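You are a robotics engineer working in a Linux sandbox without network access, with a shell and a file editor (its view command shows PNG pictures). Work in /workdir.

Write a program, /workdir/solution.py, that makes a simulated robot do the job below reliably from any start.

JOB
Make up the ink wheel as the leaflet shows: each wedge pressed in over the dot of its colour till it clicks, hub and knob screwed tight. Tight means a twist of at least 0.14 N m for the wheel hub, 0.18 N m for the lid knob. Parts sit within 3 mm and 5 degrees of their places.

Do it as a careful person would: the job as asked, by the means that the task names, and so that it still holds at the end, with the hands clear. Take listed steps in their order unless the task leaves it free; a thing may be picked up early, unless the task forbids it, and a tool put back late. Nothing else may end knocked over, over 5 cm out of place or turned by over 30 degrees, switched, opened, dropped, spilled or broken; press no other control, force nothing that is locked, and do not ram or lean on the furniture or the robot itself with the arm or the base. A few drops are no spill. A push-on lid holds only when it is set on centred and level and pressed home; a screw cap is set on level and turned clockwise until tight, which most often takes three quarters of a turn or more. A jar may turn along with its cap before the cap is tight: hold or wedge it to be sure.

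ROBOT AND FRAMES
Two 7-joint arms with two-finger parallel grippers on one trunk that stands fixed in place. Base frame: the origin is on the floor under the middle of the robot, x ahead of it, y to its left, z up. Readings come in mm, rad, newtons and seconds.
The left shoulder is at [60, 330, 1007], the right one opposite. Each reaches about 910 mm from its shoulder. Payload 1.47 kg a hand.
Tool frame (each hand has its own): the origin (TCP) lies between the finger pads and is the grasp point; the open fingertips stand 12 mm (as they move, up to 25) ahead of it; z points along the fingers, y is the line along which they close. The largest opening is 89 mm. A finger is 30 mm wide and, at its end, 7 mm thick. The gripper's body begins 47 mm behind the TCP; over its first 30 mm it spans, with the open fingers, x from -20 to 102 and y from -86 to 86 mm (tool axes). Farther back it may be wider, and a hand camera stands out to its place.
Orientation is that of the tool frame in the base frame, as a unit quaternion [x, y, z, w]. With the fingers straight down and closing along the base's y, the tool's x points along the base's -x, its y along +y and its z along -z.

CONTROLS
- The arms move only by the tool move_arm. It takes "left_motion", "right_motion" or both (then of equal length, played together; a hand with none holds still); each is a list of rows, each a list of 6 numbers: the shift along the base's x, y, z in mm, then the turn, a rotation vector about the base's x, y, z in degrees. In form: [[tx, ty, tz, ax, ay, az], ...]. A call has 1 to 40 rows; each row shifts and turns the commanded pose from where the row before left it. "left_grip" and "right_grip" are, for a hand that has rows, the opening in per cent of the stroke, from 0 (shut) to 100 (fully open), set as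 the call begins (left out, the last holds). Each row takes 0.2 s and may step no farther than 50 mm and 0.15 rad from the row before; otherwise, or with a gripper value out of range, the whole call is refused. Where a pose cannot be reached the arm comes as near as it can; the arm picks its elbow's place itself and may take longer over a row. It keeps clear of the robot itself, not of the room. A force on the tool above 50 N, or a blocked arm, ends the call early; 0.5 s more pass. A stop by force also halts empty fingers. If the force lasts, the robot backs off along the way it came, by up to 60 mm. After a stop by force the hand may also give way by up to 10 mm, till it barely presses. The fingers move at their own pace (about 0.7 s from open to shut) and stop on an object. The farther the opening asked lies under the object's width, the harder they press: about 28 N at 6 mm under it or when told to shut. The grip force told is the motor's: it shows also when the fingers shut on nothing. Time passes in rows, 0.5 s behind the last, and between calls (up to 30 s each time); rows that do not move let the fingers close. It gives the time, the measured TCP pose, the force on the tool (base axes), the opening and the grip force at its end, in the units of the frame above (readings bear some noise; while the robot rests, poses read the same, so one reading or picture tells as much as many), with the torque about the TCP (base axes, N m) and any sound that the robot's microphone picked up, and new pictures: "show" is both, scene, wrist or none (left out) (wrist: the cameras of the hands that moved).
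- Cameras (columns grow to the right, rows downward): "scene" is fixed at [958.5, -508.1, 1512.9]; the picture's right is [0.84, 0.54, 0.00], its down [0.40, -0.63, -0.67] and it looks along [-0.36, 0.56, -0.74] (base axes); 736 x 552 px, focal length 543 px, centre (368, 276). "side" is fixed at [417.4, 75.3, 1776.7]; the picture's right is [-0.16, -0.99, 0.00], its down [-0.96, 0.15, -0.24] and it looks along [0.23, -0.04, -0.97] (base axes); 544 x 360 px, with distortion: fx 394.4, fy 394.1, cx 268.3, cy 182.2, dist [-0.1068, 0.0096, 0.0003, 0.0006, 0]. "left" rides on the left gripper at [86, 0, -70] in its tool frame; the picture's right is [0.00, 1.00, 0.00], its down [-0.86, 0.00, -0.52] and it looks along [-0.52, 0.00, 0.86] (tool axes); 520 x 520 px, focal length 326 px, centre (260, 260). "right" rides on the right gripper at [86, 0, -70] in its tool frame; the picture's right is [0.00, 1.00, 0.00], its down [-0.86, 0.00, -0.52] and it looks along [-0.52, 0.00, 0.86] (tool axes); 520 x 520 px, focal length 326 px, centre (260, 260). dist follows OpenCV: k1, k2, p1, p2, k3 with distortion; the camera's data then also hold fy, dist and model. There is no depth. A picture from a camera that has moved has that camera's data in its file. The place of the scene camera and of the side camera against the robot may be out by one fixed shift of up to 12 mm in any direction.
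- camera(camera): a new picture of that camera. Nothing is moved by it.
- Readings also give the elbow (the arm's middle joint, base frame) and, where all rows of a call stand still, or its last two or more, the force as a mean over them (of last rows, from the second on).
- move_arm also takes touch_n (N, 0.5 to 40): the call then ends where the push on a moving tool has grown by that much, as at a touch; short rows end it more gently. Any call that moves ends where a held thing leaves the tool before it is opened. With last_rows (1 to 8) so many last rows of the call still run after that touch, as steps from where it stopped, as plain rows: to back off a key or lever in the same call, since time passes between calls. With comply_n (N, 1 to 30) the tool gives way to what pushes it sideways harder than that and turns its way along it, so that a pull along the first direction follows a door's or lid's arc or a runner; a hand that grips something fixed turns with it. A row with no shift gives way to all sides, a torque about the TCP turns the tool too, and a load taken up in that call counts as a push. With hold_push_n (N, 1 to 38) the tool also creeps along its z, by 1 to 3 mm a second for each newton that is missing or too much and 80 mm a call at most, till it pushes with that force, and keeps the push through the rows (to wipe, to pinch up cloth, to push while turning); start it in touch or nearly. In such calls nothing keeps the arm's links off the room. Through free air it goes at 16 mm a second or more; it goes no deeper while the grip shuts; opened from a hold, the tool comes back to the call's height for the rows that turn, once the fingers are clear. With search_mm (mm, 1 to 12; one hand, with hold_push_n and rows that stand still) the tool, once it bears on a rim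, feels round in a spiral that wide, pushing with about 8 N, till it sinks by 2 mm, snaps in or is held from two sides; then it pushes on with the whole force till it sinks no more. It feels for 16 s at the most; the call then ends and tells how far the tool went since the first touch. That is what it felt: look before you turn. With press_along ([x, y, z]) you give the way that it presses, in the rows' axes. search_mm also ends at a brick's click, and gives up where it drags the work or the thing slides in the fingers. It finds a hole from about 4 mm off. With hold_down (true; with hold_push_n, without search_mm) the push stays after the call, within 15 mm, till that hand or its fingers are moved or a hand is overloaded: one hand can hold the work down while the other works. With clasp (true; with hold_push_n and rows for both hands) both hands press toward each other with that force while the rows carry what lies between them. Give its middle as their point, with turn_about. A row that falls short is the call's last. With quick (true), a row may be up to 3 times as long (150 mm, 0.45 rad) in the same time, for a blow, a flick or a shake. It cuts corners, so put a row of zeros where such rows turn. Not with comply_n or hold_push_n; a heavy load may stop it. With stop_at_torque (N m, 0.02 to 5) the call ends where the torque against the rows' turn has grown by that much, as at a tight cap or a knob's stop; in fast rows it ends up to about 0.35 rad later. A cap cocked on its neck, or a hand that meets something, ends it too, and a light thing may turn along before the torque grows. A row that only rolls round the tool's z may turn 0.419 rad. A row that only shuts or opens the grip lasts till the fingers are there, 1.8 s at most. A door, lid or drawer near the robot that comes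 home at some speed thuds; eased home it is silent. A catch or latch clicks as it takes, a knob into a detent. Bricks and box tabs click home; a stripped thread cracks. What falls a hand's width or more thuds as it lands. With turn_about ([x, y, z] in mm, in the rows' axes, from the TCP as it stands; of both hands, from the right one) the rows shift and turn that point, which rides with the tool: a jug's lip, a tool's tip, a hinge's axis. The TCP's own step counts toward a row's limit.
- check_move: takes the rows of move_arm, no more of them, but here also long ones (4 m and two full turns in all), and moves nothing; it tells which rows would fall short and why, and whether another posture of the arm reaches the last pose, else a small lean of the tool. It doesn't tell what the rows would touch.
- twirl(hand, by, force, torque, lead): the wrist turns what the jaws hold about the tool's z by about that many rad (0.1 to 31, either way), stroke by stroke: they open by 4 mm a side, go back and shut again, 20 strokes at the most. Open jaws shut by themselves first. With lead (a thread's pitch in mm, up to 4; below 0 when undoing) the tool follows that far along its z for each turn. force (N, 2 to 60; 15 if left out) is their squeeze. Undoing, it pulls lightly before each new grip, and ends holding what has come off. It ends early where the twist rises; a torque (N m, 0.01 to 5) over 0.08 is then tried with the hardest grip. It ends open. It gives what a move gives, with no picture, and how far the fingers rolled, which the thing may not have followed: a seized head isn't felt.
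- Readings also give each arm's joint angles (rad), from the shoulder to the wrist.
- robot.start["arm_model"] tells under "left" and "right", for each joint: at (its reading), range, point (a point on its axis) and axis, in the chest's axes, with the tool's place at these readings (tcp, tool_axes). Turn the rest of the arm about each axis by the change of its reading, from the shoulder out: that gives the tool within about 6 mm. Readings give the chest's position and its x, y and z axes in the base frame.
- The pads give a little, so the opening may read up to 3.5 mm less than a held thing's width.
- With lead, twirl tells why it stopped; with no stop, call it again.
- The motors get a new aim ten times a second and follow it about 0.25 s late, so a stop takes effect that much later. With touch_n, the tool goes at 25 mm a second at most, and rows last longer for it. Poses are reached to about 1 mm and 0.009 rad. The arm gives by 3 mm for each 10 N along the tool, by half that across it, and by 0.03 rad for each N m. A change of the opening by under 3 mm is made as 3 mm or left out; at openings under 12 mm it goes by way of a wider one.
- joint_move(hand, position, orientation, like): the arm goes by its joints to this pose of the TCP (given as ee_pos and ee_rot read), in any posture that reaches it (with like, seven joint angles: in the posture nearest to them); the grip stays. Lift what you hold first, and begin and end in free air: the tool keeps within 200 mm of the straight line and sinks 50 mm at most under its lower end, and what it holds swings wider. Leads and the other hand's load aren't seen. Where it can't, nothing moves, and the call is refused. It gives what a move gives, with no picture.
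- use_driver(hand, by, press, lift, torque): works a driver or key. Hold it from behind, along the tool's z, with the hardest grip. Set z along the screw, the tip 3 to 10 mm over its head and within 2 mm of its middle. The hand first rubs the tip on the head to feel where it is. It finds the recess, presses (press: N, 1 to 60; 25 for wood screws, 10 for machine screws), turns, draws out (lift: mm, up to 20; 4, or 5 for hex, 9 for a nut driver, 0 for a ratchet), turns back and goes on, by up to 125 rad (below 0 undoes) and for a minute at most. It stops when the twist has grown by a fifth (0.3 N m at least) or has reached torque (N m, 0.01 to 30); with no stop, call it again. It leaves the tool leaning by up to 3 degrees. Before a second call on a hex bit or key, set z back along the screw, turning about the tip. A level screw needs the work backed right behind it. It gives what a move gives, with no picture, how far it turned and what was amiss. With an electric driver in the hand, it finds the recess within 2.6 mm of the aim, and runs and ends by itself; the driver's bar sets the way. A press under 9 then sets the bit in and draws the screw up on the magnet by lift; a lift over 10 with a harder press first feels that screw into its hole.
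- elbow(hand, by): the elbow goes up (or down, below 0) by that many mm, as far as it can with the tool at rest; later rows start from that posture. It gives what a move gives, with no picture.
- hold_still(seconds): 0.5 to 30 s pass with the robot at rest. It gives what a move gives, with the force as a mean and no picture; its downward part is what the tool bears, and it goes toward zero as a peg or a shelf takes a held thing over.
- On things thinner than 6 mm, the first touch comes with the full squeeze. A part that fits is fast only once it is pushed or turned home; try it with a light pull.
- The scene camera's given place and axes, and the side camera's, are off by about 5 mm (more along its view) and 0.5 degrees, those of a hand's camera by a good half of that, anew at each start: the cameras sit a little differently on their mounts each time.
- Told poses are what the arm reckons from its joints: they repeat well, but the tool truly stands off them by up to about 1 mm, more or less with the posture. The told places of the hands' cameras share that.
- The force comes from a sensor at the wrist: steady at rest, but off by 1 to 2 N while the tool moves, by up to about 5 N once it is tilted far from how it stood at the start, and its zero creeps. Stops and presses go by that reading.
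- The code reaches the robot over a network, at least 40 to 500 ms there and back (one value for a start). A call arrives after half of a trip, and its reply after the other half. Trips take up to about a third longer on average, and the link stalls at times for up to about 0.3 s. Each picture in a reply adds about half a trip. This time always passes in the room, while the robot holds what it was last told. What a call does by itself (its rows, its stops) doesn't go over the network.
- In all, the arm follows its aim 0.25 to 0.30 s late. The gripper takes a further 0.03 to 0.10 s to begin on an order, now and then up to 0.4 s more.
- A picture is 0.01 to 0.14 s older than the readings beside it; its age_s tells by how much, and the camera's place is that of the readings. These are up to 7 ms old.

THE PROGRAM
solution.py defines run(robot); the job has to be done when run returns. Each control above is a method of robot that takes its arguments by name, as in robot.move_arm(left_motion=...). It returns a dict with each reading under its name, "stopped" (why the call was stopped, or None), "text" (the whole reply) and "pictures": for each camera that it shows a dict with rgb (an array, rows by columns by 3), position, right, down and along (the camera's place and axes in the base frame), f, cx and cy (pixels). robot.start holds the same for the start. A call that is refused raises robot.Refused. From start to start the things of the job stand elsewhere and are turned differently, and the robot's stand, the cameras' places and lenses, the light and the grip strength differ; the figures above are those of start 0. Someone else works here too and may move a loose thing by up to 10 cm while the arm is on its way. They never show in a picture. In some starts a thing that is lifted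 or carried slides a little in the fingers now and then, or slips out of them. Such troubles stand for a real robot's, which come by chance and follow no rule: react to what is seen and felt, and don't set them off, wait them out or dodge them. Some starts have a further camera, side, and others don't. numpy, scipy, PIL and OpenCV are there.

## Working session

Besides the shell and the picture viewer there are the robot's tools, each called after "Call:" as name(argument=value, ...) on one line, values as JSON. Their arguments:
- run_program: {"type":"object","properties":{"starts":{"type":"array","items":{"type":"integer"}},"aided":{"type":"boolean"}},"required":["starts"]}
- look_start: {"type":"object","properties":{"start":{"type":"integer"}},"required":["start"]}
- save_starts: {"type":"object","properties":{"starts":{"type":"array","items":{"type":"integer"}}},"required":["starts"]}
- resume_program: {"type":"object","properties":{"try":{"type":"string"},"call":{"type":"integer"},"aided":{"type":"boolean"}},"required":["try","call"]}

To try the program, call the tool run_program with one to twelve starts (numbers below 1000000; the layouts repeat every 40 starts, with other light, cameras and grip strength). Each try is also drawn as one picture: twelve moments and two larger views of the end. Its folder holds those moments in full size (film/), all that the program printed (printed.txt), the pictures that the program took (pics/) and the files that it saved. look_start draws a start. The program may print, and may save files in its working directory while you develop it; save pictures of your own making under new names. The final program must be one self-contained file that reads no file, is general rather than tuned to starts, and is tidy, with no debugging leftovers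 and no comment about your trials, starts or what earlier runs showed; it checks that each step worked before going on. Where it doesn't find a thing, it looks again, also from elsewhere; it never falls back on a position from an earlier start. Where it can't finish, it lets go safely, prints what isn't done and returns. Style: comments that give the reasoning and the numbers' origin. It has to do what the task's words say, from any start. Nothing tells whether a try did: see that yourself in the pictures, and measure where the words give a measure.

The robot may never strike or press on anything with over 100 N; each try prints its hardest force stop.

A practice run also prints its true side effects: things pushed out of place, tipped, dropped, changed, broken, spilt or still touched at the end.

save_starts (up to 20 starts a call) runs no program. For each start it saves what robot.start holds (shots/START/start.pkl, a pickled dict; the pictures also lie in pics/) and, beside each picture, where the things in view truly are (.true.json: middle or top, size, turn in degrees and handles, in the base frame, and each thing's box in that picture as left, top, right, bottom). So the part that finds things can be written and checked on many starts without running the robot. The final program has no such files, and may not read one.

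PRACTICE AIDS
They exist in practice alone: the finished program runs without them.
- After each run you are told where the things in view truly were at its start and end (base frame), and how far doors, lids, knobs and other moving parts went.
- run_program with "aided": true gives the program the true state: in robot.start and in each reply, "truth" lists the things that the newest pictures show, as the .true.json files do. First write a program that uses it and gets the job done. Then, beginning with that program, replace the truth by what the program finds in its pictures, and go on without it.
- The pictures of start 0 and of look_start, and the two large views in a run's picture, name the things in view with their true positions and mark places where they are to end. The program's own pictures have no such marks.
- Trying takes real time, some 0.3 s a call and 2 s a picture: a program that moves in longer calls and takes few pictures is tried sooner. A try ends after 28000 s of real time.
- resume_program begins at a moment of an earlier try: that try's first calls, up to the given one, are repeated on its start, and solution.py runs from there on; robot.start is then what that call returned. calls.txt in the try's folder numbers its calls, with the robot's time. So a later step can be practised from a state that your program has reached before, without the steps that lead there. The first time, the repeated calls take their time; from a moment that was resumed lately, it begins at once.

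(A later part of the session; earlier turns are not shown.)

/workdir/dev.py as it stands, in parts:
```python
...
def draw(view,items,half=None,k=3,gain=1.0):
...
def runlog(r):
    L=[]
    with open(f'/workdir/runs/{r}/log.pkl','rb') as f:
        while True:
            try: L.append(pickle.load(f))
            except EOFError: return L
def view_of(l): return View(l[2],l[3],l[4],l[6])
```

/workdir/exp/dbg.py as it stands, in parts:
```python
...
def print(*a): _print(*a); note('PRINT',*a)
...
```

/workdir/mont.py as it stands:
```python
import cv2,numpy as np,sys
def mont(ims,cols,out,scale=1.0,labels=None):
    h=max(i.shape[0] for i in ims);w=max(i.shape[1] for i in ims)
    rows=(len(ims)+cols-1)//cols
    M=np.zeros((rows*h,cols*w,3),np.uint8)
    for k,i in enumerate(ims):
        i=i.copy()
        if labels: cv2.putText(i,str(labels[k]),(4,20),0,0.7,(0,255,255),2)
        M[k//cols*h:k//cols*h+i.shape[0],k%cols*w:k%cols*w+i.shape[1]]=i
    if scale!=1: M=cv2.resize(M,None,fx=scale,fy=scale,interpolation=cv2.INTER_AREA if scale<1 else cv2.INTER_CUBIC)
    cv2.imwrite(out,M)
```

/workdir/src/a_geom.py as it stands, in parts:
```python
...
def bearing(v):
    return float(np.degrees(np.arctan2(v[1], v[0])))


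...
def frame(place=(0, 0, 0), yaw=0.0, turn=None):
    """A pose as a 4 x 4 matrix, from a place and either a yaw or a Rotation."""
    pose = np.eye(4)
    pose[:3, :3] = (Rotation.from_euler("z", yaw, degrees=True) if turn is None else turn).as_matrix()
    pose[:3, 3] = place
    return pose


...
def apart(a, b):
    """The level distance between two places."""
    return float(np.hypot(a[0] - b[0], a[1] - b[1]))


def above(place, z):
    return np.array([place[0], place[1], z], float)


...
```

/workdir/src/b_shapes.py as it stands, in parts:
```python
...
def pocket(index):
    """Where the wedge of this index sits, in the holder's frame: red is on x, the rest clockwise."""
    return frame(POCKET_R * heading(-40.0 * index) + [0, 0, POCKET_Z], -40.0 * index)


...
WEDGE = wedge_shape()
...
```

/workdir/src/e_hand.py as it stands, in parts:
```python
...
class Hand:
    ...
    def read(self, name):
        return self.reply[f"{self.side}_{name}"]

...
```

```bash
cd /workdir && cat > a5.py <<'E'
exec(open('dev.py').read())
np.set_printoptions(suppress=True,precision=1,linewidth=200)
ims=[]
for r,i,k in (('021_start0',27,1),('021_start0',58,3),('021_start1',16,2),('021_start12',27,0),('021_start12',44,5),('021_start24',42,3)):
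    L=runlog(r)
    hs=[]
    for j in (i,i+1):
        t=[t for t in L[j][5] if t['name']=='round pad holder'][0]; hs.append(frame(above(t['centre'],750),t['yaw']+90))
    P=hs[1]@pocket(k)
    w=min([t for t in L[i+1][5] if t['name']=='ink wedge'],key=lambda t:apart(t['centre'],P[:3,3]))
    print(r,i,'holder moved in pocket frame',(np.linalg.inv(hs[0]@pocket(k))@P)[:2,3],'wedge',w['tilt'],w['foot_top_z'],w['yaw']-bearing(hs[1][:,0])+90)
    col=[]
    for j in (i+1,i+2):
        v=view_of(L[j]); col.append(draw(v,[(WEDGE,P)],55,3,1.8))
    ims.append(np.vstack(col))
cv2.imwrite('v/miss.png',np.hstack(ims))
E
python3 a5.py; for x in "1 16" "12 27" "12 44" "24 42"; do set -- $x; grep -E "^($(($2-3))|$(($2-1))|$2) " runs/021_start$1/notes.txt | cut -c1-130; done
```

```text
021_start0 27 holder moved in pocket frame [-1.8 -0.9] wedge 8 [755.0, 783.0] 361.0
021_start0 58 holder moved in pocket frame [0. 0.] wedge 0 [756.0, 777.0] -1.0
021_start1 16 holder moved in pocket frame [0. 0.] wedge 9 [755.0, 783.0] -1.0
021_start12 27 holder moved in pocket frame [-2.  1.] wedge 10 [755.0, 784.0] 361.0
021_start12 44 holder moved in pocket frame [-1.3  0.1] wedge 10 [755.0, 782.0] 0.0
021_start24 42 holder moved in pocket frame [0.4 5.6] wedge 8 [755.0, 783.0] -1.0
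13 t115 inspect yellow wedge 0.64 [539.22 134.59 754.36  -0.16] 1.44 0.58 0.58
13 t115 pinch yellow wedge 37.80 [-0.09 -0.65 -0.6  -0.14]
15 t131 in hand yellow wedge 0.31 0.42 true [ 0.1  -0.63 -0.  ] tilt 0
16 t136 in hand yellow wedge -0.74 0.50 true [ 0.34 -0.09  0.3 ] tilt 0
16 t136 holder [614.79 -37.06 749.99  -6.35] 0.78 7
16 t136 touched [-1.19 -0.72  6.6 ]
16 t136 released at [-1.19 -0.62  8.  ]
16 t136 top at 6.60 [0.607, 1.004, 0.068, 0.986, -0.065, 1.155, 0.737]
16 t136 PRINT yellow wedge: it did not drop into its pocket; trying again
24 t248 inspect red wedge 0.76 [480.75 300.94 754.78  -4.51] 0.42 0.62 0.62
24 t248 jump left [ 400.  400. 1000.] [-0.3  0.4 -0.5] [-0.195, -0.438, -0.01, 2.368, 0.0, 1.21, -0.003] []
24 t248 jump left [618.65 291.25 930.  ] [ 0.05 -0.65 -0.4 ] [0.058, 0.33, 0.016, 1.724, -0.009, 1.086, 0.005] []
24 t248 off [-0.63  0.86 -0.4 ]
24 t248 pinch red wedge 38.00 [ 0.39  0.34 -0.4   0.11]
26 t271 in hand red wedge -0.07 0.46 true [-0.15 -0.83  0.  ] tilt 0
27 t278 in hand red wedge -1.71 0.42 true [ 0.01 -0.27  1.  ] tilt 0
27 t278 holder [ 635.59  -31.37  750.12 -172.47] 0.81 6
27 t278 released at [ 0.48  0.45 10.2 ]
27 t278 top at 6.10 [0.321, 0.81, 0.403, 1.396, -0.344, 1.005, -0.641]
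27 t278 PRINT red wedge: it did not drop into its pocket; trying again
41 t465 inspect blue wedge 0.69 [ 480.8   236.9   754.51 -174.69] 0.99 0.72 0.72
41 t465 fell short left [480.64 236.85 848.  ] [0.96 2.35 0.2 ] 283.42 287.79 [0.328, 0.051, -0.115, 2.356, 0.0, 0.731, 1.871] [-0
41 t465 pinch blue wedge 38.00 [ 0.11 -0.64 -0.7  -0.13]
43 t480 in hand blue wedge 0.45 0.49 true [-0.87  0.76 -0.  ] tilt 0
44 t485 in hand blue wedge 1.46 0.38 true [-0.82  0.45  0.39] tilt 0
44 t485 holder [632.74 -32.92 749.99 -52.46] 0.68 5
44 t485 touched [-0.33 -0.1   6.6 ]
44 t485 released at [-0.73 -0.4   8.8 ]
44 t485 top at 6.00 [0.438, 0.764, 0.105, 1.412, -0.082, 0.974, 0.873]
44 t485 PRINT blue wedge: it did not drop into its pocket; trying again
39 t419 inspect green wedge 0.60 [577.55 497.53 754.54   6.97] 1.37 0.50 0.50
39 t419 off [ 0.51 -1.16  0.  ]
39 t419 pinch green wedge 38.00 [-0.28  0.18 -0.4   0.21]
41 t436 in hand green wedge 0.64 0.39 true [0.5 1.5 0. ] tilt 0
42 t443 in hand green wedge 1.47 0.29 true [-0.29  2.11  0.01] tilt 0
42 t443 holder [560.99  69.25 749.56 -11.18] 0.67 7
42 t443 released at [ 0.27 -0.5   9.9 ]
42 t443 top at 5.30 [0.401, 0.499, 0.182, 1.868, -0.122, 0.787, -0.075]
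42 t443 press 22 [ 2.88 -1.56  5.5 ] []
42 t443 press 34 [ 8.08 -4.96  5.1 ] []
42 t443 fell short left [528.72  32.36 814.2 ] [ 8.28 -5.36 -0.7 ] 166.79 171.24 [0.403, 0.487, 0.182, 1.868, -0.129, 0.759, -0.06
42 t443 PRINT green wedge: it did not click; trying again
```

View /workdir/v/miss.png

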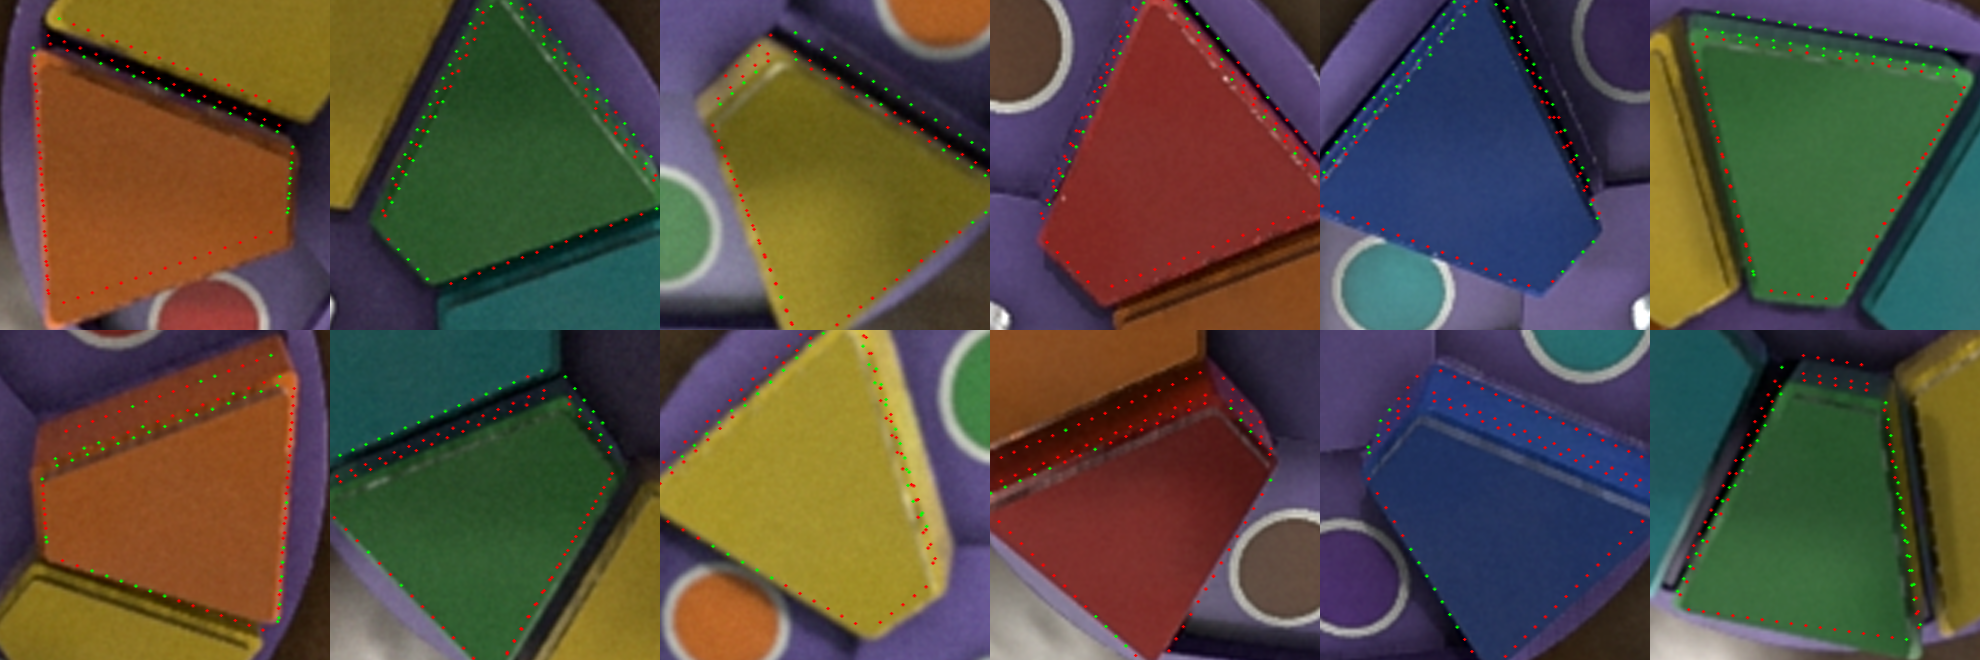

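```bash
cd /workdir && ls && wc -l src/*.py && cat build.py && cat exp/dbg.py && cat dev.py
```

```text
a1.py
a2.py
a3.py
a4.py
a5.py
base0.py
build.py
cal_r1.npy
chk1.py
dev.py
exp
m1.py
m2.py
m3.py
mont.py
ortho.py
pics
runs
shots
show1.py
solution.py
src
start0
t1.py
t2.py
t3.py
t4.py
t5.py
t6.py
t7.py
truth.py
v
vis0.py
   59 src/a_geom.py
  124 src/b_shapes.py
  234 src/c_vision.py
   48 src/d_parts.py
  185 src/e_hand.py
  566 src/f_job.py
 1216 total
import sys,glob,re
parts=sorted(glob.glob('src/*.py'))
txt='\n\n'.join(open(p).read().strip('\n')+'\n' for p in parts)
if len(sys.argv)>1:
    for m in sys.argv[1:]: txt+='\n\n'+open(m).read()
else:
    txt=''.join(l for l in txt.splitlines(True) if not l.strip().startswith('note('))
open('solution.py','w').write(txt)
print(len(txt.splitlines()),'lines')
import pickle as _pk
np.set_printoptions(suppress=True,precision=2,linewidth=200)
_LOG=[]; _F=open('notes.txt','w')
def said(r): return [l[:60] for l in r['text'].split('\n') if not l.startswith(('left_','right_','chest','clock','left j','right j')) and 'as much as was asked' not in l]
def _fmt(a):
    if isinstance(a,np.ndarray) and a.shape==(4,4): return str(np.r_[a[:3,3],bearing(a[:,0])])
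    if isinstance(a,(float,np.floating)): return '%.2f'%a
    return str(a)
def note(*a):
    if isinstance(a[0],Hand):
        h=a[0]; _LOG.append((h.reply['clock'],h.side,h.reply['pictures'][h.side],h.pose,h.gap,h.reply.get('truth'),h.mount.copy()))
        with open('log.pkl','ab') as f: _pk.dump(_LOG.pop(),f)
        note.n+=1; note.t=h.reply['clock']; return
    if isinstance(a[0],Job): return after(a[0])
    if isinstance(a[0],str): _F.write('%d t%.0f '%(note.n-1,note.t)+' '.join(map(_fmt,a))+'\n'); _F.flush()
note.n=0; note.t=0
_print=print
def print(*a): _print(*a); note('PRINT',*a)
def after(job): pass
_ANG=[90,50,10,-30,-70,-110,-150,170,130]
def true_load(hand,part,expected):
    T=[t for t in hand.reply.get('truth') or [] if t['name']==('ink wedge' if not part.round else {'wheel hub':'wheel hub','lid':'wheel lid','lid knob':'lid knob'}[part.name])]
    if not T: return ''
    t=min(T,key=lambda t:np.linalg.norm(t['centre']-expected[:3,3]-[0,0,10])); c=np.array(t['centre'],float)
    if not part.round:
        P=carry(frame(yaw=_ANG[part.index]),np.c_[trapezium(),np.zeros(4)]); c=c-carry(frame(yaw=t['yaw']),(P.max(0)+P.min(0))/2)
    c[2]-=t['size'][2]/2
    return 'true %s tilt %s'%(carry(np.linalg.inv(expected),c),t['tilt'])
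import glob,pickle,time,sys
for p in sorted(glob.glob('/workdir/src/*.py')): exec(compile(open(p).read(),p,'exec'))
from mont import mont
def log(s): return pickle.load(open(f'/workdir/runs/010_start{s}/log.pkl','rb'))
LS=[3,8,11,13,17,24,26,27,29,32]
def srgb(light): return (light.clip(0,1)**(1/2.2)*255).astype(np.uint8)[...,::-1].copy()
def draw(view,items,half=None,k=3,gain=1.0):
    im=cv2.resize(srgb(view.light*gain),None,fx=k,fy=k,interpolation=cv2.INTER_CUBIC)
    for shape,pose in items:
        e=Edges(view,shape,pose,1.5); off,w=e.peaks()
        for uv,o,ww in zip(e.pixels,off,w):
            cv2.circle(im,tuple(np.rint(((uv+.5)*k-.5)*16).astype(int)),16,(0,255,0) if ww>0.3 and abs(o)<.8 else (0,0,255),-1,cv2.LINE_AA,4)
    if half:
        c=((view.project(carry(items[0][1],[0,0,10]))+.5)*k).astype(int); h=half*k
        im=cv2.copyMakeBorder(im,h,h,h,h,0); c=np.clip(c,0,520*k); im=im[c[1]:c[1]+2*h,c[0]:c[0]+2*h]
    return im
ANG=[90,50,10,-30,-70,-110,-150,170,130]
def wedge_truth(t,k):
    # pose of a wedge from its bounding box in its own frame
    a=ANG[k]; P=carry(frame(yaw=a),np.c_[trapezium(),np.zeros(4)]); mid=(P.max(0)+P.min(0))/2
    c=np.array(t['centre'],float)-carry(frame(yaw=t['yaw']),mid); c[2]=t['foot_top_z'][0]
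    return frame(c,t['yaw']+a)
def wedge_ids(T):
    # colour index from the size of the box is ambiguous; use list order when complete
    W=[t for t in T if t['name']=='ink wedge']; return W
def note(*a): pass
def runlog(r):
    L=[]
    with open(f'/workdir/runs/{r}/log.pkl','rb') as f:
        while True:
            try: L.append(pickle.load(f))
            except EOFError: return L
def view_of(l): return View(l[2],l[3],l[4],l[6])
```

```bash
cd /workdir && cat src/a_geom.py src/b_shapes.py
```

```text
import cv2
import numpy as np
from scipy.optimize import least_squares, linear_sum_assignment
from scipy.spatial.transform import Rotation

TABLE = 750.0
TRAY = 755.0
OPEN = 88.9
SPARE = 8.0


def heading(angle):
    """The level unit vector(s) at this many degrees from +x."""
    a = np.radians(angle)
    return np.stack([np.cos(a), np.sin(a), 0 * a], -1)


def bearing(v):
    return float(np.degrees(np.arctan2(v[1], v[0])))


def wrap(angle):
    return (angle + 180) % 360 - 180


def frame(place=(0, 0, 0), yaw=0.0, turn=None):
    """A pose as a 4 x 4 matrix, from a place and either a yaw or a Rotation."""
    pose = np.eye(4)
    pose[:3, :3] = (Rotation.from_euler("z", yaw, degrees=True) if turn is None else turn).as_matrix()
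    pose[:3, 3] = place
    return pose


def carry(pose, points):
    return np.asarray(points, float) @ pose[:3, :3].T + pose[:3, 3]


def nudged(pose, step):
    """The pose after a shift (mm) and a turn (degrees) about its own axes."""
    return pose @ frame(step[:3], turn=Rotation.from_rotvec(step[3:], degrees=True))


def apart(a, b):
    """The level distance between two places."""
    return float(np.hypot(a[0] - b[0], a[1] - b[1]))


def above(place, z):
    return np.array([place[0], place[1], z], float)


def tilt_of(pose):
    return float(np.degrees(np.arccos(np.clip(pose[2, 2], -1, 1))))



def tip_length(gap):
    """How far the fingertips stand ahead of the TCP; measured by touching the table."""
    return float(np.interp(gap, [0, 24, 38, 46, 60, OPEN], [24.6, 25.7, 24.7, 23.8, 21.4, 12.6]))
# Sizes in mm, measured in close pictures. Heights count from a part's own foot.
POCKET_R = 43.0     # a seated wedge's middle, from the holder's axis
POCKET_Z = 4.6      # the pockets' floor
DOT_R = 47.0
STUD_TOP = 18.6
WEDGE_TOP = 20.0
WEDGE_WIDTH = 38.0  # across its two parallel faces


def circle(radius, centre=(0, 0), sides=24):
    return centre + radius * heading(np.arange(sides) * 360 / sides)[:, :2]


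def trapezium(inset=0.0):
    """A wedge's outline; x points to its broad end and its flanks slope by 20 degrees."""
    x = WEDGE_WIDTH / 2 - inset
    narrow, broad = 14.0 - inset / np.cos(np.radians(20)) + np.tan(np.radians(20)) * np.array([-x, x])
    return np.array([[-x, -narrow], [x, -broad], [x, broad], [-x, narrow]])


class Shape:
    """A part as the cameras see it: points along its edges, and convex solids that hide edges."""

    def __init__(self, points=(), tangents=(), solids=()):
        self.points = np.reshape(points, (-1, 3))
        self.tangents = np.reshape(tangents, (-1, 3))
        self.solids = list(solids)

    def __add__(self, other):
        return Shape(np.r_[self.points, other.points], np.r_[self.tangents, other.tangents],
                     self.solids + other.solids)

    def at(self, pose):
        return Shape(carry(pose, self.points), self.tangents @ pose[:3, :3].T,
                     [planes @ np.linalg.inv(pose) for planes in self.solids])

    def hides(self, points, eye):
        """Which of the lines of sight from these points to the eye pass through a solid."""
        hidden = np.zeros(len(points), bool)
        for planes in self.solids:
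            height = points @ planes[:, :3].T + planes[:, 3]
            slope = (eye - points) @ planes[:, :3].T
            crossing = -height / np.where(np.abs(slope) < 1e-9, 1e-9, slope)
            enters = np.where(slope < 0, crossing, 0).max(1).clip(0)
            hidden |= enters < np.where(slope >= 0, crossing, 1).min(1)
        return hidden


def line(a, b, spacing=2.5):
    a, b = np.array(a, float), np.array(b, float)
    length = np.linalg.norm(b - a)
    count = max(1, int(length / spacing))
    share = (np.arange(count)[:, None] + 1) / (count + 1)
    return Shape(a + share * (b - a), np.tile((b - a) / length, (count, 1)))


def polygon(outline, z):
    return sum((line([*a, z], [*b, z]) for a, b in zip(outline, np.roll(outline, -1, 0))), Shape())


def ring(radius, z, centre=(0, 0), count=24):
    angles = np.arange(count) * 360 / count
    return Shape([*centre, z] + radius * heading(angles), heading(angles + 90))


def solid(outline, low, high):
    """An upright prism, 0.15 mm undersize so that it doesn't hide the edges on its near side."""
    outline = np.array(outline, float)
    normals = (np.roll(outline, -1, 0) - outline)[:, ::-1] * [1, -1]
    normals /= np.linalg.norm(normals, axis=1, keepdims=True)
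    planes = np.c_[normals, np.zeros(len(outline)), -(normals * outline).sum(1)]
    return Shape(solids=[np.r_[planes, [[0, 0, 1, -high], [0, 0, -1, low]]] + [0, 0, 0, 0.15]])


def box(x, y, z):
    (a, b), (c, d) = sorted(x), sorted(y)
    return solid([[a, c], [b, c], [b, d], [a, d]], *z)


def drum(radius, low, high, count=36):
    return ring(radius, high, count=count) + solid(circle(radius), low, high)


def pocket(index):
    """Where the wedge of this index sits, in the holder's frame: red is on x, the rest clockwise."""
    return frame(POCKET_R * heading(-40.0 * index) + [0, 0, POCKET_Z], -40.0 * index)


def wedge_shape():
    body, cap = trapezium(0.15), trapezium(0.6)
    return (polygon(cap, 19.5) + polygon(body, 16.8) + polygon(body, 0.4)
            + solid(body, 0.4, 16.8) + solid(cap, 16, 19.5))


def holder_shape(filled=()):
    shape = ring(70, 12.2, count=72) + drum(3, 8, STUD_TOP, 12)
    shape += solid(circle(25, sides=9), 0, 8.3).at(frame(yaw=20))
    for index in range(9):
        sector = (line([62.4, -21, 12.2], [62.4, 21, 12.2], 4) + line([23.5, -7, 8.3], [23.5, 7, 8.3])
                  + ring(9.5, 4.6, (DOT_R, 0), 18) + ring(11, 4.6, (DOT_R, 0), 18)
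                  + box((62.4, 66), (-23, 23), (0, 12.2)))
        divider = box((25, 66), (-1.1, 1.1), (0, 10.3))
        for y in (-1.1, 1.1):
            divider += line([27, y, 10.3], [64, y, 10.3], 4)
        shape += (sector + divider.at(frame(yaw=20))).at(frame(yaw=-40 * index))
    return sum((WEDGE.at(pocket(index)) for index in filled), shape)


def fingers_shape(gap):
    """The fingers and their links in the tool's frame, as far as they stand in the camera's way."""
    shape, tip = Shape(), tip_length(gap)
    for side in (1, -1):
        inner = side * (gap / 2 - 0.5)
        shape += box((-10, 10), (inner, inner + side * 9), (0, tip + 1))
        shape += box((-16, 16), (inner, inner + side * 16), (-50, tip - 6))
        shape += box((-20, 20), (inner, inner + side * 45), (-50, tip - 35))
    return shape


WEDGE = wedge_shape()
HUB = (drum(22.5, 0.6, 14.5) + ring(22.5, 0.6, count=36) + drum(11.05, 14, 27.6, 24)
       + ring(2, 52.5, count=8) + solid(circle(3), 27, 51))
LID = drum(14.7, 23, 35) + ring(14.7, 23) + ring(3.75, 35, count=16) + ring(72, 20, count=36)
KNOB = drum(13.6, 0, 14.3) + ring(13.6, 0, count=36)
```

```bash
cd /workdir && cat src/c_vision.py
```

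```text
class View:
    """One picture of a hand's camera. mount is that camera's error of place and axes."""

    def __init__(self, picture, tool, gap, mount):
        # Blur mixes light, not pixel values, so edges are true only with the gamma undone.
        self.light = (picture["rgb"].astype(np.float32) / 255) ** 2.2
        self.told = np.eye(4)
        self.told[:3] = np.transpose([picture[name] for name in ("right", "down", "along", "position")])
        self.focal, self.centre = picture["f"], np.array([picture["cx"], picture["cy"]]) - 0.5
        self.tool, self.fingers = tool, fingers_shape(gap).at(tool)
        self.remount(mount)

    def remount(self, mount):
        self.pose = nudged(self.told, mount)
        self.eye = self.pose[:3, 3]

    def project(self, points):
        v = (points - self.eye) @ self.pose[:3, :3]
        return self.centre + self.focal * v[..., :2] / np.maximum(v[..., 2:], 1)

    def onto(self, points, z):
        """Where the lines of sight through these points meet the level plane at height z."""
        return self.eye + (points - self.eye) * (z - self.eye[2]) / (points[..., 2:] - self.eye[2])

    def shows(self, points):
        """Which points are in the picture, clear of the fingers and of the gripper's body."""
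        u, v = self.project(points).T
        height, width = self.light.shape[:2]
        inside = (u > 4) & (u < width - 5) & (v > 4) & (v < 0.92 * height)
        return inside & ~self.fingers.hides(points, self.eye)

    def sample(self, pixels):
        flat = pixels.reshape(len(pixels), -1, 2).astype(np.float32)
        light = cv2.remap(self.light, flat, None, cv2.INTER_CUBIC, borderMode=cv2.BORDER_REPLICATE)
        return light.clip(0).reshape(*pixels.shape[:-1], 3)

    def colour(self, points):
        """The median light of these points."""
        return np.median(self.sample(self.project(points)), 0)

    def plan(self, low, high, z, grain):
        """The level plane at height z as a map, its grid of places, and which of them are seen."""
        x, y = np.meshgrid(np.arange(low[0], high[0], grain), np.arange(low[1], high[1], grain), indexing="ij")
        grid = np.stack([x, y, np.full_like(x, z)], -1)
        return self.sample(self.project(grid)), grid, self.shows(grid.reshape(-1, 3)).reshape(x.shape)


def contrast(a, b):
    """How far two lights differ, plainly and as a share of 0..1 that is alike in light and shade.

    A change of brightness alone counts a third, since shadows make such edges too.
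    """
    step, level = a - b, (a + b) / 2 + 0.004
    size = np.linalg.norm(level, axis=-1)
    shade = (step * level).sum(-1) / size
    plain = np.sqrt(np.maximum((step ** 2).sum(-1) - 0.89 * shade ** 2, 0))
    return plain, plain / (plain + 0.06 * size + 0.001)


class Edges:
    """The edge points of a shape that a view should show, and the contrast met across each."""

    def __init__(self, view, shape, pose, reach, others=Shape()):
        placed = shape.at(pose)
        seen = view.shows(placed.points) & ~(placed + others).hides(placed.points, view.eye)
        self.view, self.points = view, shape.points[seen]
        self.pixels = view.project(placed.points[seen])
        along = view.project(placed.points[seen] + 0.1 * placed.tangents[seen]) - self.pixels
        along /= np.linalg.norm(along, axis=1, keepdims=True) + 1e-9
        self.normals = along[:, ::-1] * [1, -1]
        self.middle = int(2 * reach)
        across = np.arange(-self.middle - 2, self.middle + 3)[:, None] / 2
        if seen.any():
            cuts = self.pixels[:, None] + across * self.normals[:, None]
            light = sum(view.sample(cuts + s * along[:, None]) for s in (-1.5, 0, 1.5)) / 3
        else:
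            light = np.zeros((0, len(across), 3))
        self.plain, self.share = contrast(light[:, 4:], light[:, :-4])

    def shift(self, pose):
        """How many pixels each point moves across its edge if the shape takes this pose."""
        return ((self.view.project(carry(pose, self.points)) - self.pixels) * self.normals).sum(1)

    def peaks(self):
        """Where each point's edge truly runs (px across it), and a weight: 0 where there is none."""
        rows = np.arange(len(self.points))
        best = self.plain.argmax(1)
        inner = best.clip(1, 2 * self.middle - 1)
        a, b, c = (self.plain[rows, inner + k] for k in (-1, 0, 1))
        offset = (inner - self.middle + ((a - c) / (2 * (a - 2 * b + c) - 1e-9)).clip(-1, 1)) / 2
        return offset, np.where(best == inner, self.share[rows, inner], 0)


def moved(pose, axes, amounts):
    return nudged(pose, np.asarray(amounts) @ np.eye(6)[list(axes)])


def rates_of(found, pose, axes):
    """Pixels that each edge point moves per mm or degree, a column for each axis."""
    return np.transpose([np.concatenate([edges.shift(moved(pose, [axis], [0.1])) for edges in found])
                         for axis in axes]) * 10


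def search(views, shape, pose, spans, others):
    """The pose, within spans of the one given, that lays the most edges on contrast."""
    rates = rates_of([Edges(view, shape, pose, 1, others) for view in views], pose, spans)
    if len(rates) < 12:
        return pose
    travel = np.abs(rates).max(0) * list(spans.values()) + 1e-6
    share = np.concatenate([Edges(view, shape, pose, np.ceil(travel.sum()) + 1, others).share for view in views])
    # Steps of about a pixel; where that would make over 17 of them, the contrast is smeared to suit.
    counts = np.minimum(np.ceil(travel), 8).astype(int)
    share = cv2.GaussianBlur(share ** 2, (0, 1), max(1, 0.8 * max(travel / counts)))
    ranges = [np.linspace(-span, span, 2 * count + 1) for span, count in zip(spans.values(), counts)]
    trials = np.stack(np.meshgrid(*ranges), -1).reshape(-1, len(spans))
    columns = np.rint(share.shape[1] // 2 + 2 * trials @ rates.T).astype(int)
    return moved(pose, spans, trials[share[np.arange(len(share)), columns].sum(1).argmax()])


def fit(views, shape, pose, spans, others=Shape()):
    """A shape's pose and how well it agrees with the views (0..1).

    spans tells how far from the pose given to seek: {axis: mm or degrees}, where the axes 0 to 2
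    are shifts and 3 to 5 are turns, all in the shape's own frame.
    """
    middle = frame(shape.points.mean(0))
    shape, pose, axes = shape.at(np.linalg.inv(middle)), pose @ middle, list(spans)
    for scale in (1, 0.4):
        for first in range(0, len(axes), 3):
            pose = search(views, shape, pose, {axis: scale * spans[axis] for axis in axes[first:first + 3]}, others)
    for reach in (2, 1.5, 1.5):
        found = [Edges(view, shape, pose, reach, others) for view in views]
        offset, weight = np.concatenate([edges.peaks() for edges in found], 1)
        if np.count_nonzero(weight) < 12:
            return pose @ np.linalg.inv(middle), 0.0
        rates, amounts = rates_of(found, pose, axes), np.zeros(len(axes))
        for _ in range(6):
            # Cauchy weights: an edge that is 0.5 px off counts half.
            pull = rates.T * weight ** 2 / (1 + ((rates @ amounts - offset) / 0.5) ** 2)
            amounts = np.linalg.solve(pull @ rates + 0.01 * np.eye(len(axes)), pull @ offset)
        pose = moved(pose, axes, amounts)
    return pose @ np.linalg.inv(middle), float(np.mean(weight * (np.abs(rates @ amounts - offset) < 0.8)))


def edge_field(light):
    """A map's edges as vectors of doubled angle: alike for both senses, opposed when crossing."""
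    light = cv2.GaussianBlur(light, (0, 0), 0.7)
    level = light + 0.004
    size = np.linalg.norm(level, axis=-1, keepdims=True)
    dx, dy = (step - 0.67 * level * (step * level).sum(-1, keepdims=True) / size ** 2
              for step in np.gradient(light, axis=(0, 1)))
    xx, yy, xy = ((a * b).sum(-1) for a, b in ((dx, dx), (dy, dy), (dx, dy)))
    field = np.stack([xx - yy, 2 * xy], -1) / ((xx + yy)[..., None] + (0.03 * size + 0.0005) ** 2)
    return cv2.GaussianBlur(field.astype(np.float32), (0, 0), 0.9)


def summits(score, count, spacing):
    """The cells of a map's highest values, at least spacing cells apart."""
    score, cells = score.astype(np.float32), []
    for _ in range(count):
        i, j = np.unravel_index(score.argmax(), score.shape)
        cells.append((i, j))
        cv2.circle(score, (int(j), int(i)), int(spacing), -1.0, -1)
    return cells


def spot(view, shape, around, radius, stances, count=1):
    """The likeliest poses of a shape within radius of a place, found by matching its edges.

    stances are the poses to try, told from a point on the ground under the shape.
    """
    around = np.asarray(around, float)
    z = around[2] + shape.points[:, 2].mean()
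    grain = max(1.0, 1.3 * (view.eye[2] - z) / view.focal)
    half = int((np.linalg.norm(shape.points, axis=1).max() + 15) / grain)
    reach = (int(radius / grain) + half) * grain
    light, grid, seen = view.plan(around - reach, around + reach + grain / 2, z, grain)
    field = edge_field(light) * seen[..., None]
    scores = []
    for stance in stances:
        placed = shape.at(frame(around) @ stance)
        free = ~placed.hides(placed.points, view.eye)
        start, end = (view.onto(points[free], z) for points in (placed.points, placed.points + placed.tangents))
        cells = np.rint((start - around)[:, :2] / grain + half).astype(int).clip(0, 2 * half)
        doubled = 2 * np.arctan2(*(end - start).T[1::-1])
        template = np.zeros((2 * half + 1, 2 * half + 1, 2), np.float32)
        np.add.at(template, tuple(cells.T), -np.c_[np.cos(doubled), np.sin(doubled)])
        scores.append(cv2.matchTemplate(field, template, cv2.TM_CCORR) / len(cells))
    which = np.argmax(scores, 0)
    return [frame(above(grid[i + half, j + half], around[2])) @ stances[which[i, j]]
            for i, j in summits(np.max(scores, 0), count, 20 / grain)]


def tone(light):
    """Colour as ln(red / green), ln(blue / green) and, with less weight, ln(brightness)."""
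    log = np.log(light + 0.002)
    return np.stack([log[..., 0] - log[..., 1], log[..., 2] - log[..., 1], 0.4 * log.mean(-1)], -1)


def patches(view, colour, around, radius, z, count):
    """Places at height z where a patch of this tone stands out from nearly all its surround."""
    around, grain = np.asarray(around, float), 2.0
    light, grid, seen = view.plan(around - radius - 34, around + radius + 34, z, grain)
    tones = cv2.GaussianBlur(tone(light), (0, 0), 1.5)
    # 34 mm is beyond the outline of any patch sought, seen from its middle.
    shifts = np.rint(34 / grain * heading(np.arange(0, 360, 45.0))[:, :2]).astype(int)
    steps = np.sort([np.linalg.norm(tones - np.roll(tones, shift, (0, 1)), axis=-1) for shift in shifts], 0)[1]
    score = np.exp(-((tones - colour) ** 2).sum(-1) / 0.4) * steps / (steps + 0.3) * seen
    score = cv2.GaussianBlur(score, (0, 0), 2.5) * (np.abs(grid - around)[..., :2].max(-1) <= radius)
    return [grid[cell] for cell in summits(score, count, 25 / grain) if score[cell] > 0.1]


def mount_error(views, shape, poses):
    """The camera's mount error that makes all views agree on one pose of the shape on the table.

    poses are the shape's poses as fitted in each view. 
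    """
    marks = []
    for view, pose in zip(views, poses):
        edges = Edges(view, shape, pose, 1.5)
        offset, weight = edges.peaks()
        marks.append((edges, edges.pixels + offset[:, None] * edges.normals, weight))
    first = frame(above(poses[0][:3, 3], TABLE), bearing(poses[0][:, 0]))

    def misfit(x):
        pose, errors = moved(first, (0, 1, 5), x[6:9]), []
        for (edges, pixels, weight), stray in zip(marks, x[9:].reshape(-1, 3)):
            edges.view.remount(x[:6])
            found = edges.view.project(carry(pose, edges.points) + stray)
            errors.append(weight * ((found - pixels) * edges.normals).sum(1))
        # The pulls toward zero: mounts spread by 3 mm and 0.3 degrees, told poses stray by 0.2 mm.
        return np.concatenate(errors + [x[:6] / [3, 3, 3, 0.3, 0.3, 0.3], x[9:] / 0.2])

    return least_squares(misfit, np.zeros(9 + 3 * len(views))).x[:6]
```

```bash
cd /workdir && cat src/d_parts.py src/e_hand.py
```

```text
# Tones of the inks in the order of their dots, clockwise; measured on wedges in daylight and shade.
INKS = {"red": (2.09, -0.19, -1.35), "orange": (1.27, -1.56, -1.2), "yellow": (0.35, -2.36, -0.95),
        "green": (-1.2, -1.18, -1.35), "teal": (-1.71, 0.02, -1.2), "blue": (-0.66, 1.24, -1.25),
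        "purple": (0.7, 1.33, -1.25), "pink": (1.03, 0.35, -0.8), "brown": (0.62, -0.48, -1.45)}
LEAFLET = ("yellow", "orange", "red", "blue", "teal", "green", "brown", "pink", "purple")
WHITE, BLACK = (0.05, -0.1, -0.7), (-0.05, 0.0, -1.8)


class Part:
    """A loose part. It is pinched along its x, width apart, with the fingertips at height tip."""

    def __init__(self, name, shape, colour, face, radius, top, width, tip, index=None):
        self.name, self.shape, self.colour, self.face = name, shape, np.array(colour), face.points
        self.radius, self.top, self.width, self.tip, self.index = radius, top, width, tip, index
        self.round = index is None
        self.upright = [frame(yaw=yaw) for yaw in ([0] if self.round else range(0, 360, 8))]
        self.place = None  # where it was last seen
        self.home = None   # a flat, free place within reach to put it down on

    def cover(self, view, pose):
        """The share of the part's face that has its colour, were it at this pose."""
        points = carry(pose, self.face)
        near = np.linalg.norm(tone(view.sample(view.project(points))) - self.colour, axis=1) < 0.65
        return float(np.mean(near & view.shows(points)))

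    def sightings(self, view, around, radius, count):
        """Likely places of the part in a view, as (score, pose), the best first."""
        z = TRAY + self.face[:, 2].mean()
        places = [above(place, TRAY) for place in patches(view, self.colour, around, radius, z, count)]
        if self.round:
            # White on the grey trays is a poor patch, but a circle is quickly matched everywhere.
            places += [pose[:3, 3] for pose in spot(view, self.shape, above(around, TRAY), radius, self.upright, count)]
        found = []
        for place in places:
            pose = spot(view, self.shape, place, 18, self.upright)[0]
            pose, agreement = fit([view], self.shape, pose, {0: 2, 1: 2, 2: 6} if self.round else {0: 2, 1: 2, 5: 5, 2: 6})
            found.append((agreement * self.cover(view, pose) ** 2, pose))
        return sorted(found, key=lambda sighting: -sighting[0])


def all_parts():
    face = polygon(trapezium(3), 19) + polygon(trapezium(8), 19)
    parts = {name: Part(f"{name} wedge", WEDGE, colour, face, 28, WEDGE_TOP, WEDGE_WIDTH, 12, index)
             for index, (name, colour) in enumerate(INKS.items())}
    parts["hub"] = Part("wheel hub", HUB, WHITE, ring(18, 16) + ring(7, 27), 23, 52.5, 21.6, 19.5)
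    parts["lid"] = Part("lid", LID, WHITE, ring(11, 35) + ring(7, 35), 72, 35, 29.6, 25)
    parts["knob"] = Part("lid knob", KNOB, BLACK, ring(10, 14) + ring(7, 10), 14, 18, 27.3, 6)
    return parts
DOWN = Rotation.from_quat([0, 1, 0, 0])
STILL = [0.0] * 6


class Setback(Exception):
    """A try at a step went wrong; the step looks again and starts over."""


class Stuck(Exception):
    """The job can't go on."""


def attitude(yaw, lean=(0, 0, 0)):
    """Fingers down with the camera looking toward yaw, then leant by a rotation vector."""
    return Rotation.from_rotvec(lean, degrees=True) * Rotation.from_euler("z", yaw, degrees=True) * DOWN


def yaw_and_lean(pose):
    """The inverse of attitude, for a pose of the tool."""
    axis = np.cross([0, 0, -1], pose[:3, 2])
    lean = (180 - tilt_of(pose)) * axis / max(np.linalg.norm(axis), 1e-9)
    return bearing(Rotation.from_rotvec(-lean, degrees=True).apply(-pose[:3, 0])), lean


class Hand:
    """One arm. Rows add to the commanded pose, so that pose (aim, yaw, lean) is kept here."""

    def __init__(self, robot, side):
        self.robot, self.side = robot, side
        self.sign = 1 if side == "left" else -1
        self.shoulder = np.add(robot.start["chest position"], robot.start["arm_model"][side]["point"][0])
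        self.reply = robot.start
        self.mount = np.zeros(6)
        self.load = None
        self.yaw = self.yaw_at(self.place, np.degrees(self.read("joint angles")[6]) + 180)
        self.resync()

    def read(self, name):
        return self.reply[f"{self.side}_{name}"]

    @property
    def place(self):
        return np.array(self.read("ee_pos"), float)

    @property
    def pose(self):
        return frame(self.place, turn=Rotation.from_quat(self.read("ee_rot")))

    @property
    def gap(self):
        return self.read("finger_gap")

    def resync(self):
        self.aim = self.place
        yaw, self.lean = yaw_and_lean(self.pose)
        self.yaw += wrap(yaw - self.yaw)

    def azimuth(self, place):
        return bearing(np.asarray(place)[:2] - self.shoulder[:2])

    def roll(self, place, yaw):
        """About where the last joint stands: 180 with the camera on the far side, 0 and 360 at its ends."""
        return (self.sign * (yaw - self.azimuth(place))) % 360

    def yaw_at(self, place, roll):
        return self.azimuth(place) + self.sign * roll

    def outward(self, place, angle):
        """The lean that points the fingers away from the shoulder."""
        return angle * heading(self.azimuth(place) - 90)

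    def slack(self, place, lean=(0, 0, 0)):
        """How many mm of reach are left. By the arm's model its wrist lies 247 mm behind the TCP
        and 76 mm off the tool's axis, and gets 649 mm from the shoulder."""
        along = Rotation.from_rotvec(lean, degrees=True).apply([0, 0, -1])
        v = np.asarray(place) - 247 * along - self.shoulder
        ahead = v @ along
        return 649 - np.hypot(ahead, np.linalg.norm(v - ahead * along) - 76)

    def lean_for(self, place):
        """The least lean that reaches a place."""
        leans = [self.outward(place, angle) for angle in range(41)]
        return next((lean for lean in leans if self.slack(place, lean) >= SPARE), leans[-1])

    def play(self, rows, gap=None, **options):
        if gap is not None:
            options[self.side + "_grip"] = float(np.clip(100 * gap / OPEN, 0, 100))
        self.reply = self.robot.move_arm(**{self.side + "_motion": rows}, **options)
        stopped = self.reply["stopped"] or ""
        if "left the tool" in stopped:
            self.resync()
            raise Setback("it slipped out of the fingers")
        return bool(stopped)

    def move(self, place=None, yaw=None, lean=None, gap=None, pace=40.0):
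        """Go straight through free air, by pace mm a row; the wrist turns the way that it can."""
        place = self.aim if place is None else np.array(place, float)
        lean = self.lean if lean is None else np.array(lean, float)
        yaw = self.yaw if yaw is None else self.yaw_at(place, self.roll(place, yaw))
        swing = abs(yaw - self.yaw) + np.linalg.norm(lean - self.lean)
        count = int(max(1, np.ceil(np.linalg.norm(place - self.aim) / pace), np.ceil(swing / 8)))
        turns = [attitude(self.yaw + s * (yaw - self.yaw), self.lean + s * (lean - self.lean))
                 for s in np.linspace(0, 1, count + 1)]
        rows = [np.r_[(place - self.aim) / count, (b * a.inv()).as_rotvec(degrees=True)].tolist()
                for a, b in zip(turns, turns[1:])]
        start = self.yaw
        for first in range(0, count, 40):
            self.yaw = start + (yaw - start) * min(first + 20, (first + count) / 2) / count
            if self.play(rows[first:first + 40], gap):
                self.resync()
                raise Setback("the hand met something on its way")
        self.aim, self.yaw, self.lean = place, yaw, lean
        if np.linalg.norm(self.place - place) > 2:
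            self.play([STILL] * 3)
        if np.linalg.norm(self.place - place) > 2.5:
            note("fell short", self.side, place, self.place - place, self.slack(place, lean), self.roll(place, yaw), self.read("joint angles"), self.read("contact_force"))
            self.resync()

    def jump(self, place, roll):
        """Go by the joints to a high, free place, into the posture with the elbow on top."""
        place = np.array(place, float)
        yaw = self.yaw_at(place, roll)
        like = [np.radians(-self.sign * self.azimuth(place)), 0, 0, 1.8, 0, 1.3, np.radians(roll - 180)]
        try:
            self.reply = self.robot.joint_move(hand=self.side, position=place.tolist(),
                                               orientation=attitude(yaw).as_quat().tolist(), like=like)
        except self.robot.Refused as refusal:
            raise Setback("the arm can't change its posture") from refusal
        self.yaw = yaw
        self.resync()
        note("jump", self.side, place, self.place - place, self.read("joint angles"), said(self.reply))

    def home_in(self, place, rise, yaw, lean=(0, 0, 0), force=3):
        """Come down to a place exactly, from rise above it; tells whether a touch came first.

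        The arm keeps to its line best in slow descents, to about 0.4 mm.
        """
        for _ in range(5):
            self.move(place + [0, 0, rise], yaw, lean)
            if apart(self.place, place) > 3:
                break
            touched = self.touch(place[2], force, 1)
            if touched or apart(self.place, place) < 0.7:
                return touched
            note("off", self.place - place)
            self.aim[:2] = self.place[:2]
        raise Setback("the arm does not get there")

    def touch(self, z, force, step=0.8):
        """Sink toward height z till the push has grown by force; tells whether it did."""
        while self.aim[2] > z + 0.01:
            count = int(min(40, np.ceil((self.aim[2] - z) / step)))
            drop = min(step, (self.aim[2] - z) / count)
            if self.play([[0, 0, -drop, 0, 0, 0]] * count, touch_n=force):
                self.aim = above(self.aim, self.place[2])
                return True
            self.aim = self.aim - [0, 0, count * drop]
        return False

    def grip(self, gap):
        self.play([STILL], gap)

    def spin(self):
        """A long clockwise stroke; tells whether the twist rose above the 0.04 N m of a free thread."""
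        stopped = self.play([STILL] * 4 + [[0, 0, 0, 0, 0, -10]] * 30, hold_push_n=9, stop_at_torque=0.09)
        note("spin", wrap(self.yaw - yaw_and_lean(self.pose)[0]) % 360, self.place, stopped, self.gap, said(self.reply))
        self.yaw -= 150
        self.resync()
        return stopped

    def tighten(self, push, torque, zero):
        """Turn clockwise by 3 degrees at a time, till that torque or a slide; gives the most that was read."""
        self.play([STILL] * 6, hold_push_n=push)
        start, twists = self.place[2], [0]
        while len(twists) < 16 and max(twists) < torque and self.place[2] > start - 2:
            self.play([[0, 0, 0, 0, 0, -1]] * 3, hold_push_n=push)
            twists.append(self.read("torque")[2] - zero)
        note("tighten", push, np.array(twists), self.place[2] - start, self.read("grip_force"), said(self.reply))
        self.resync()
        return max(twists)

    def look(self):
        self.play([STILL], show="wrist")
        note(self)
        return View(self.reply["pictures"][self.side], self.pose, self.gap, self.mount)
```

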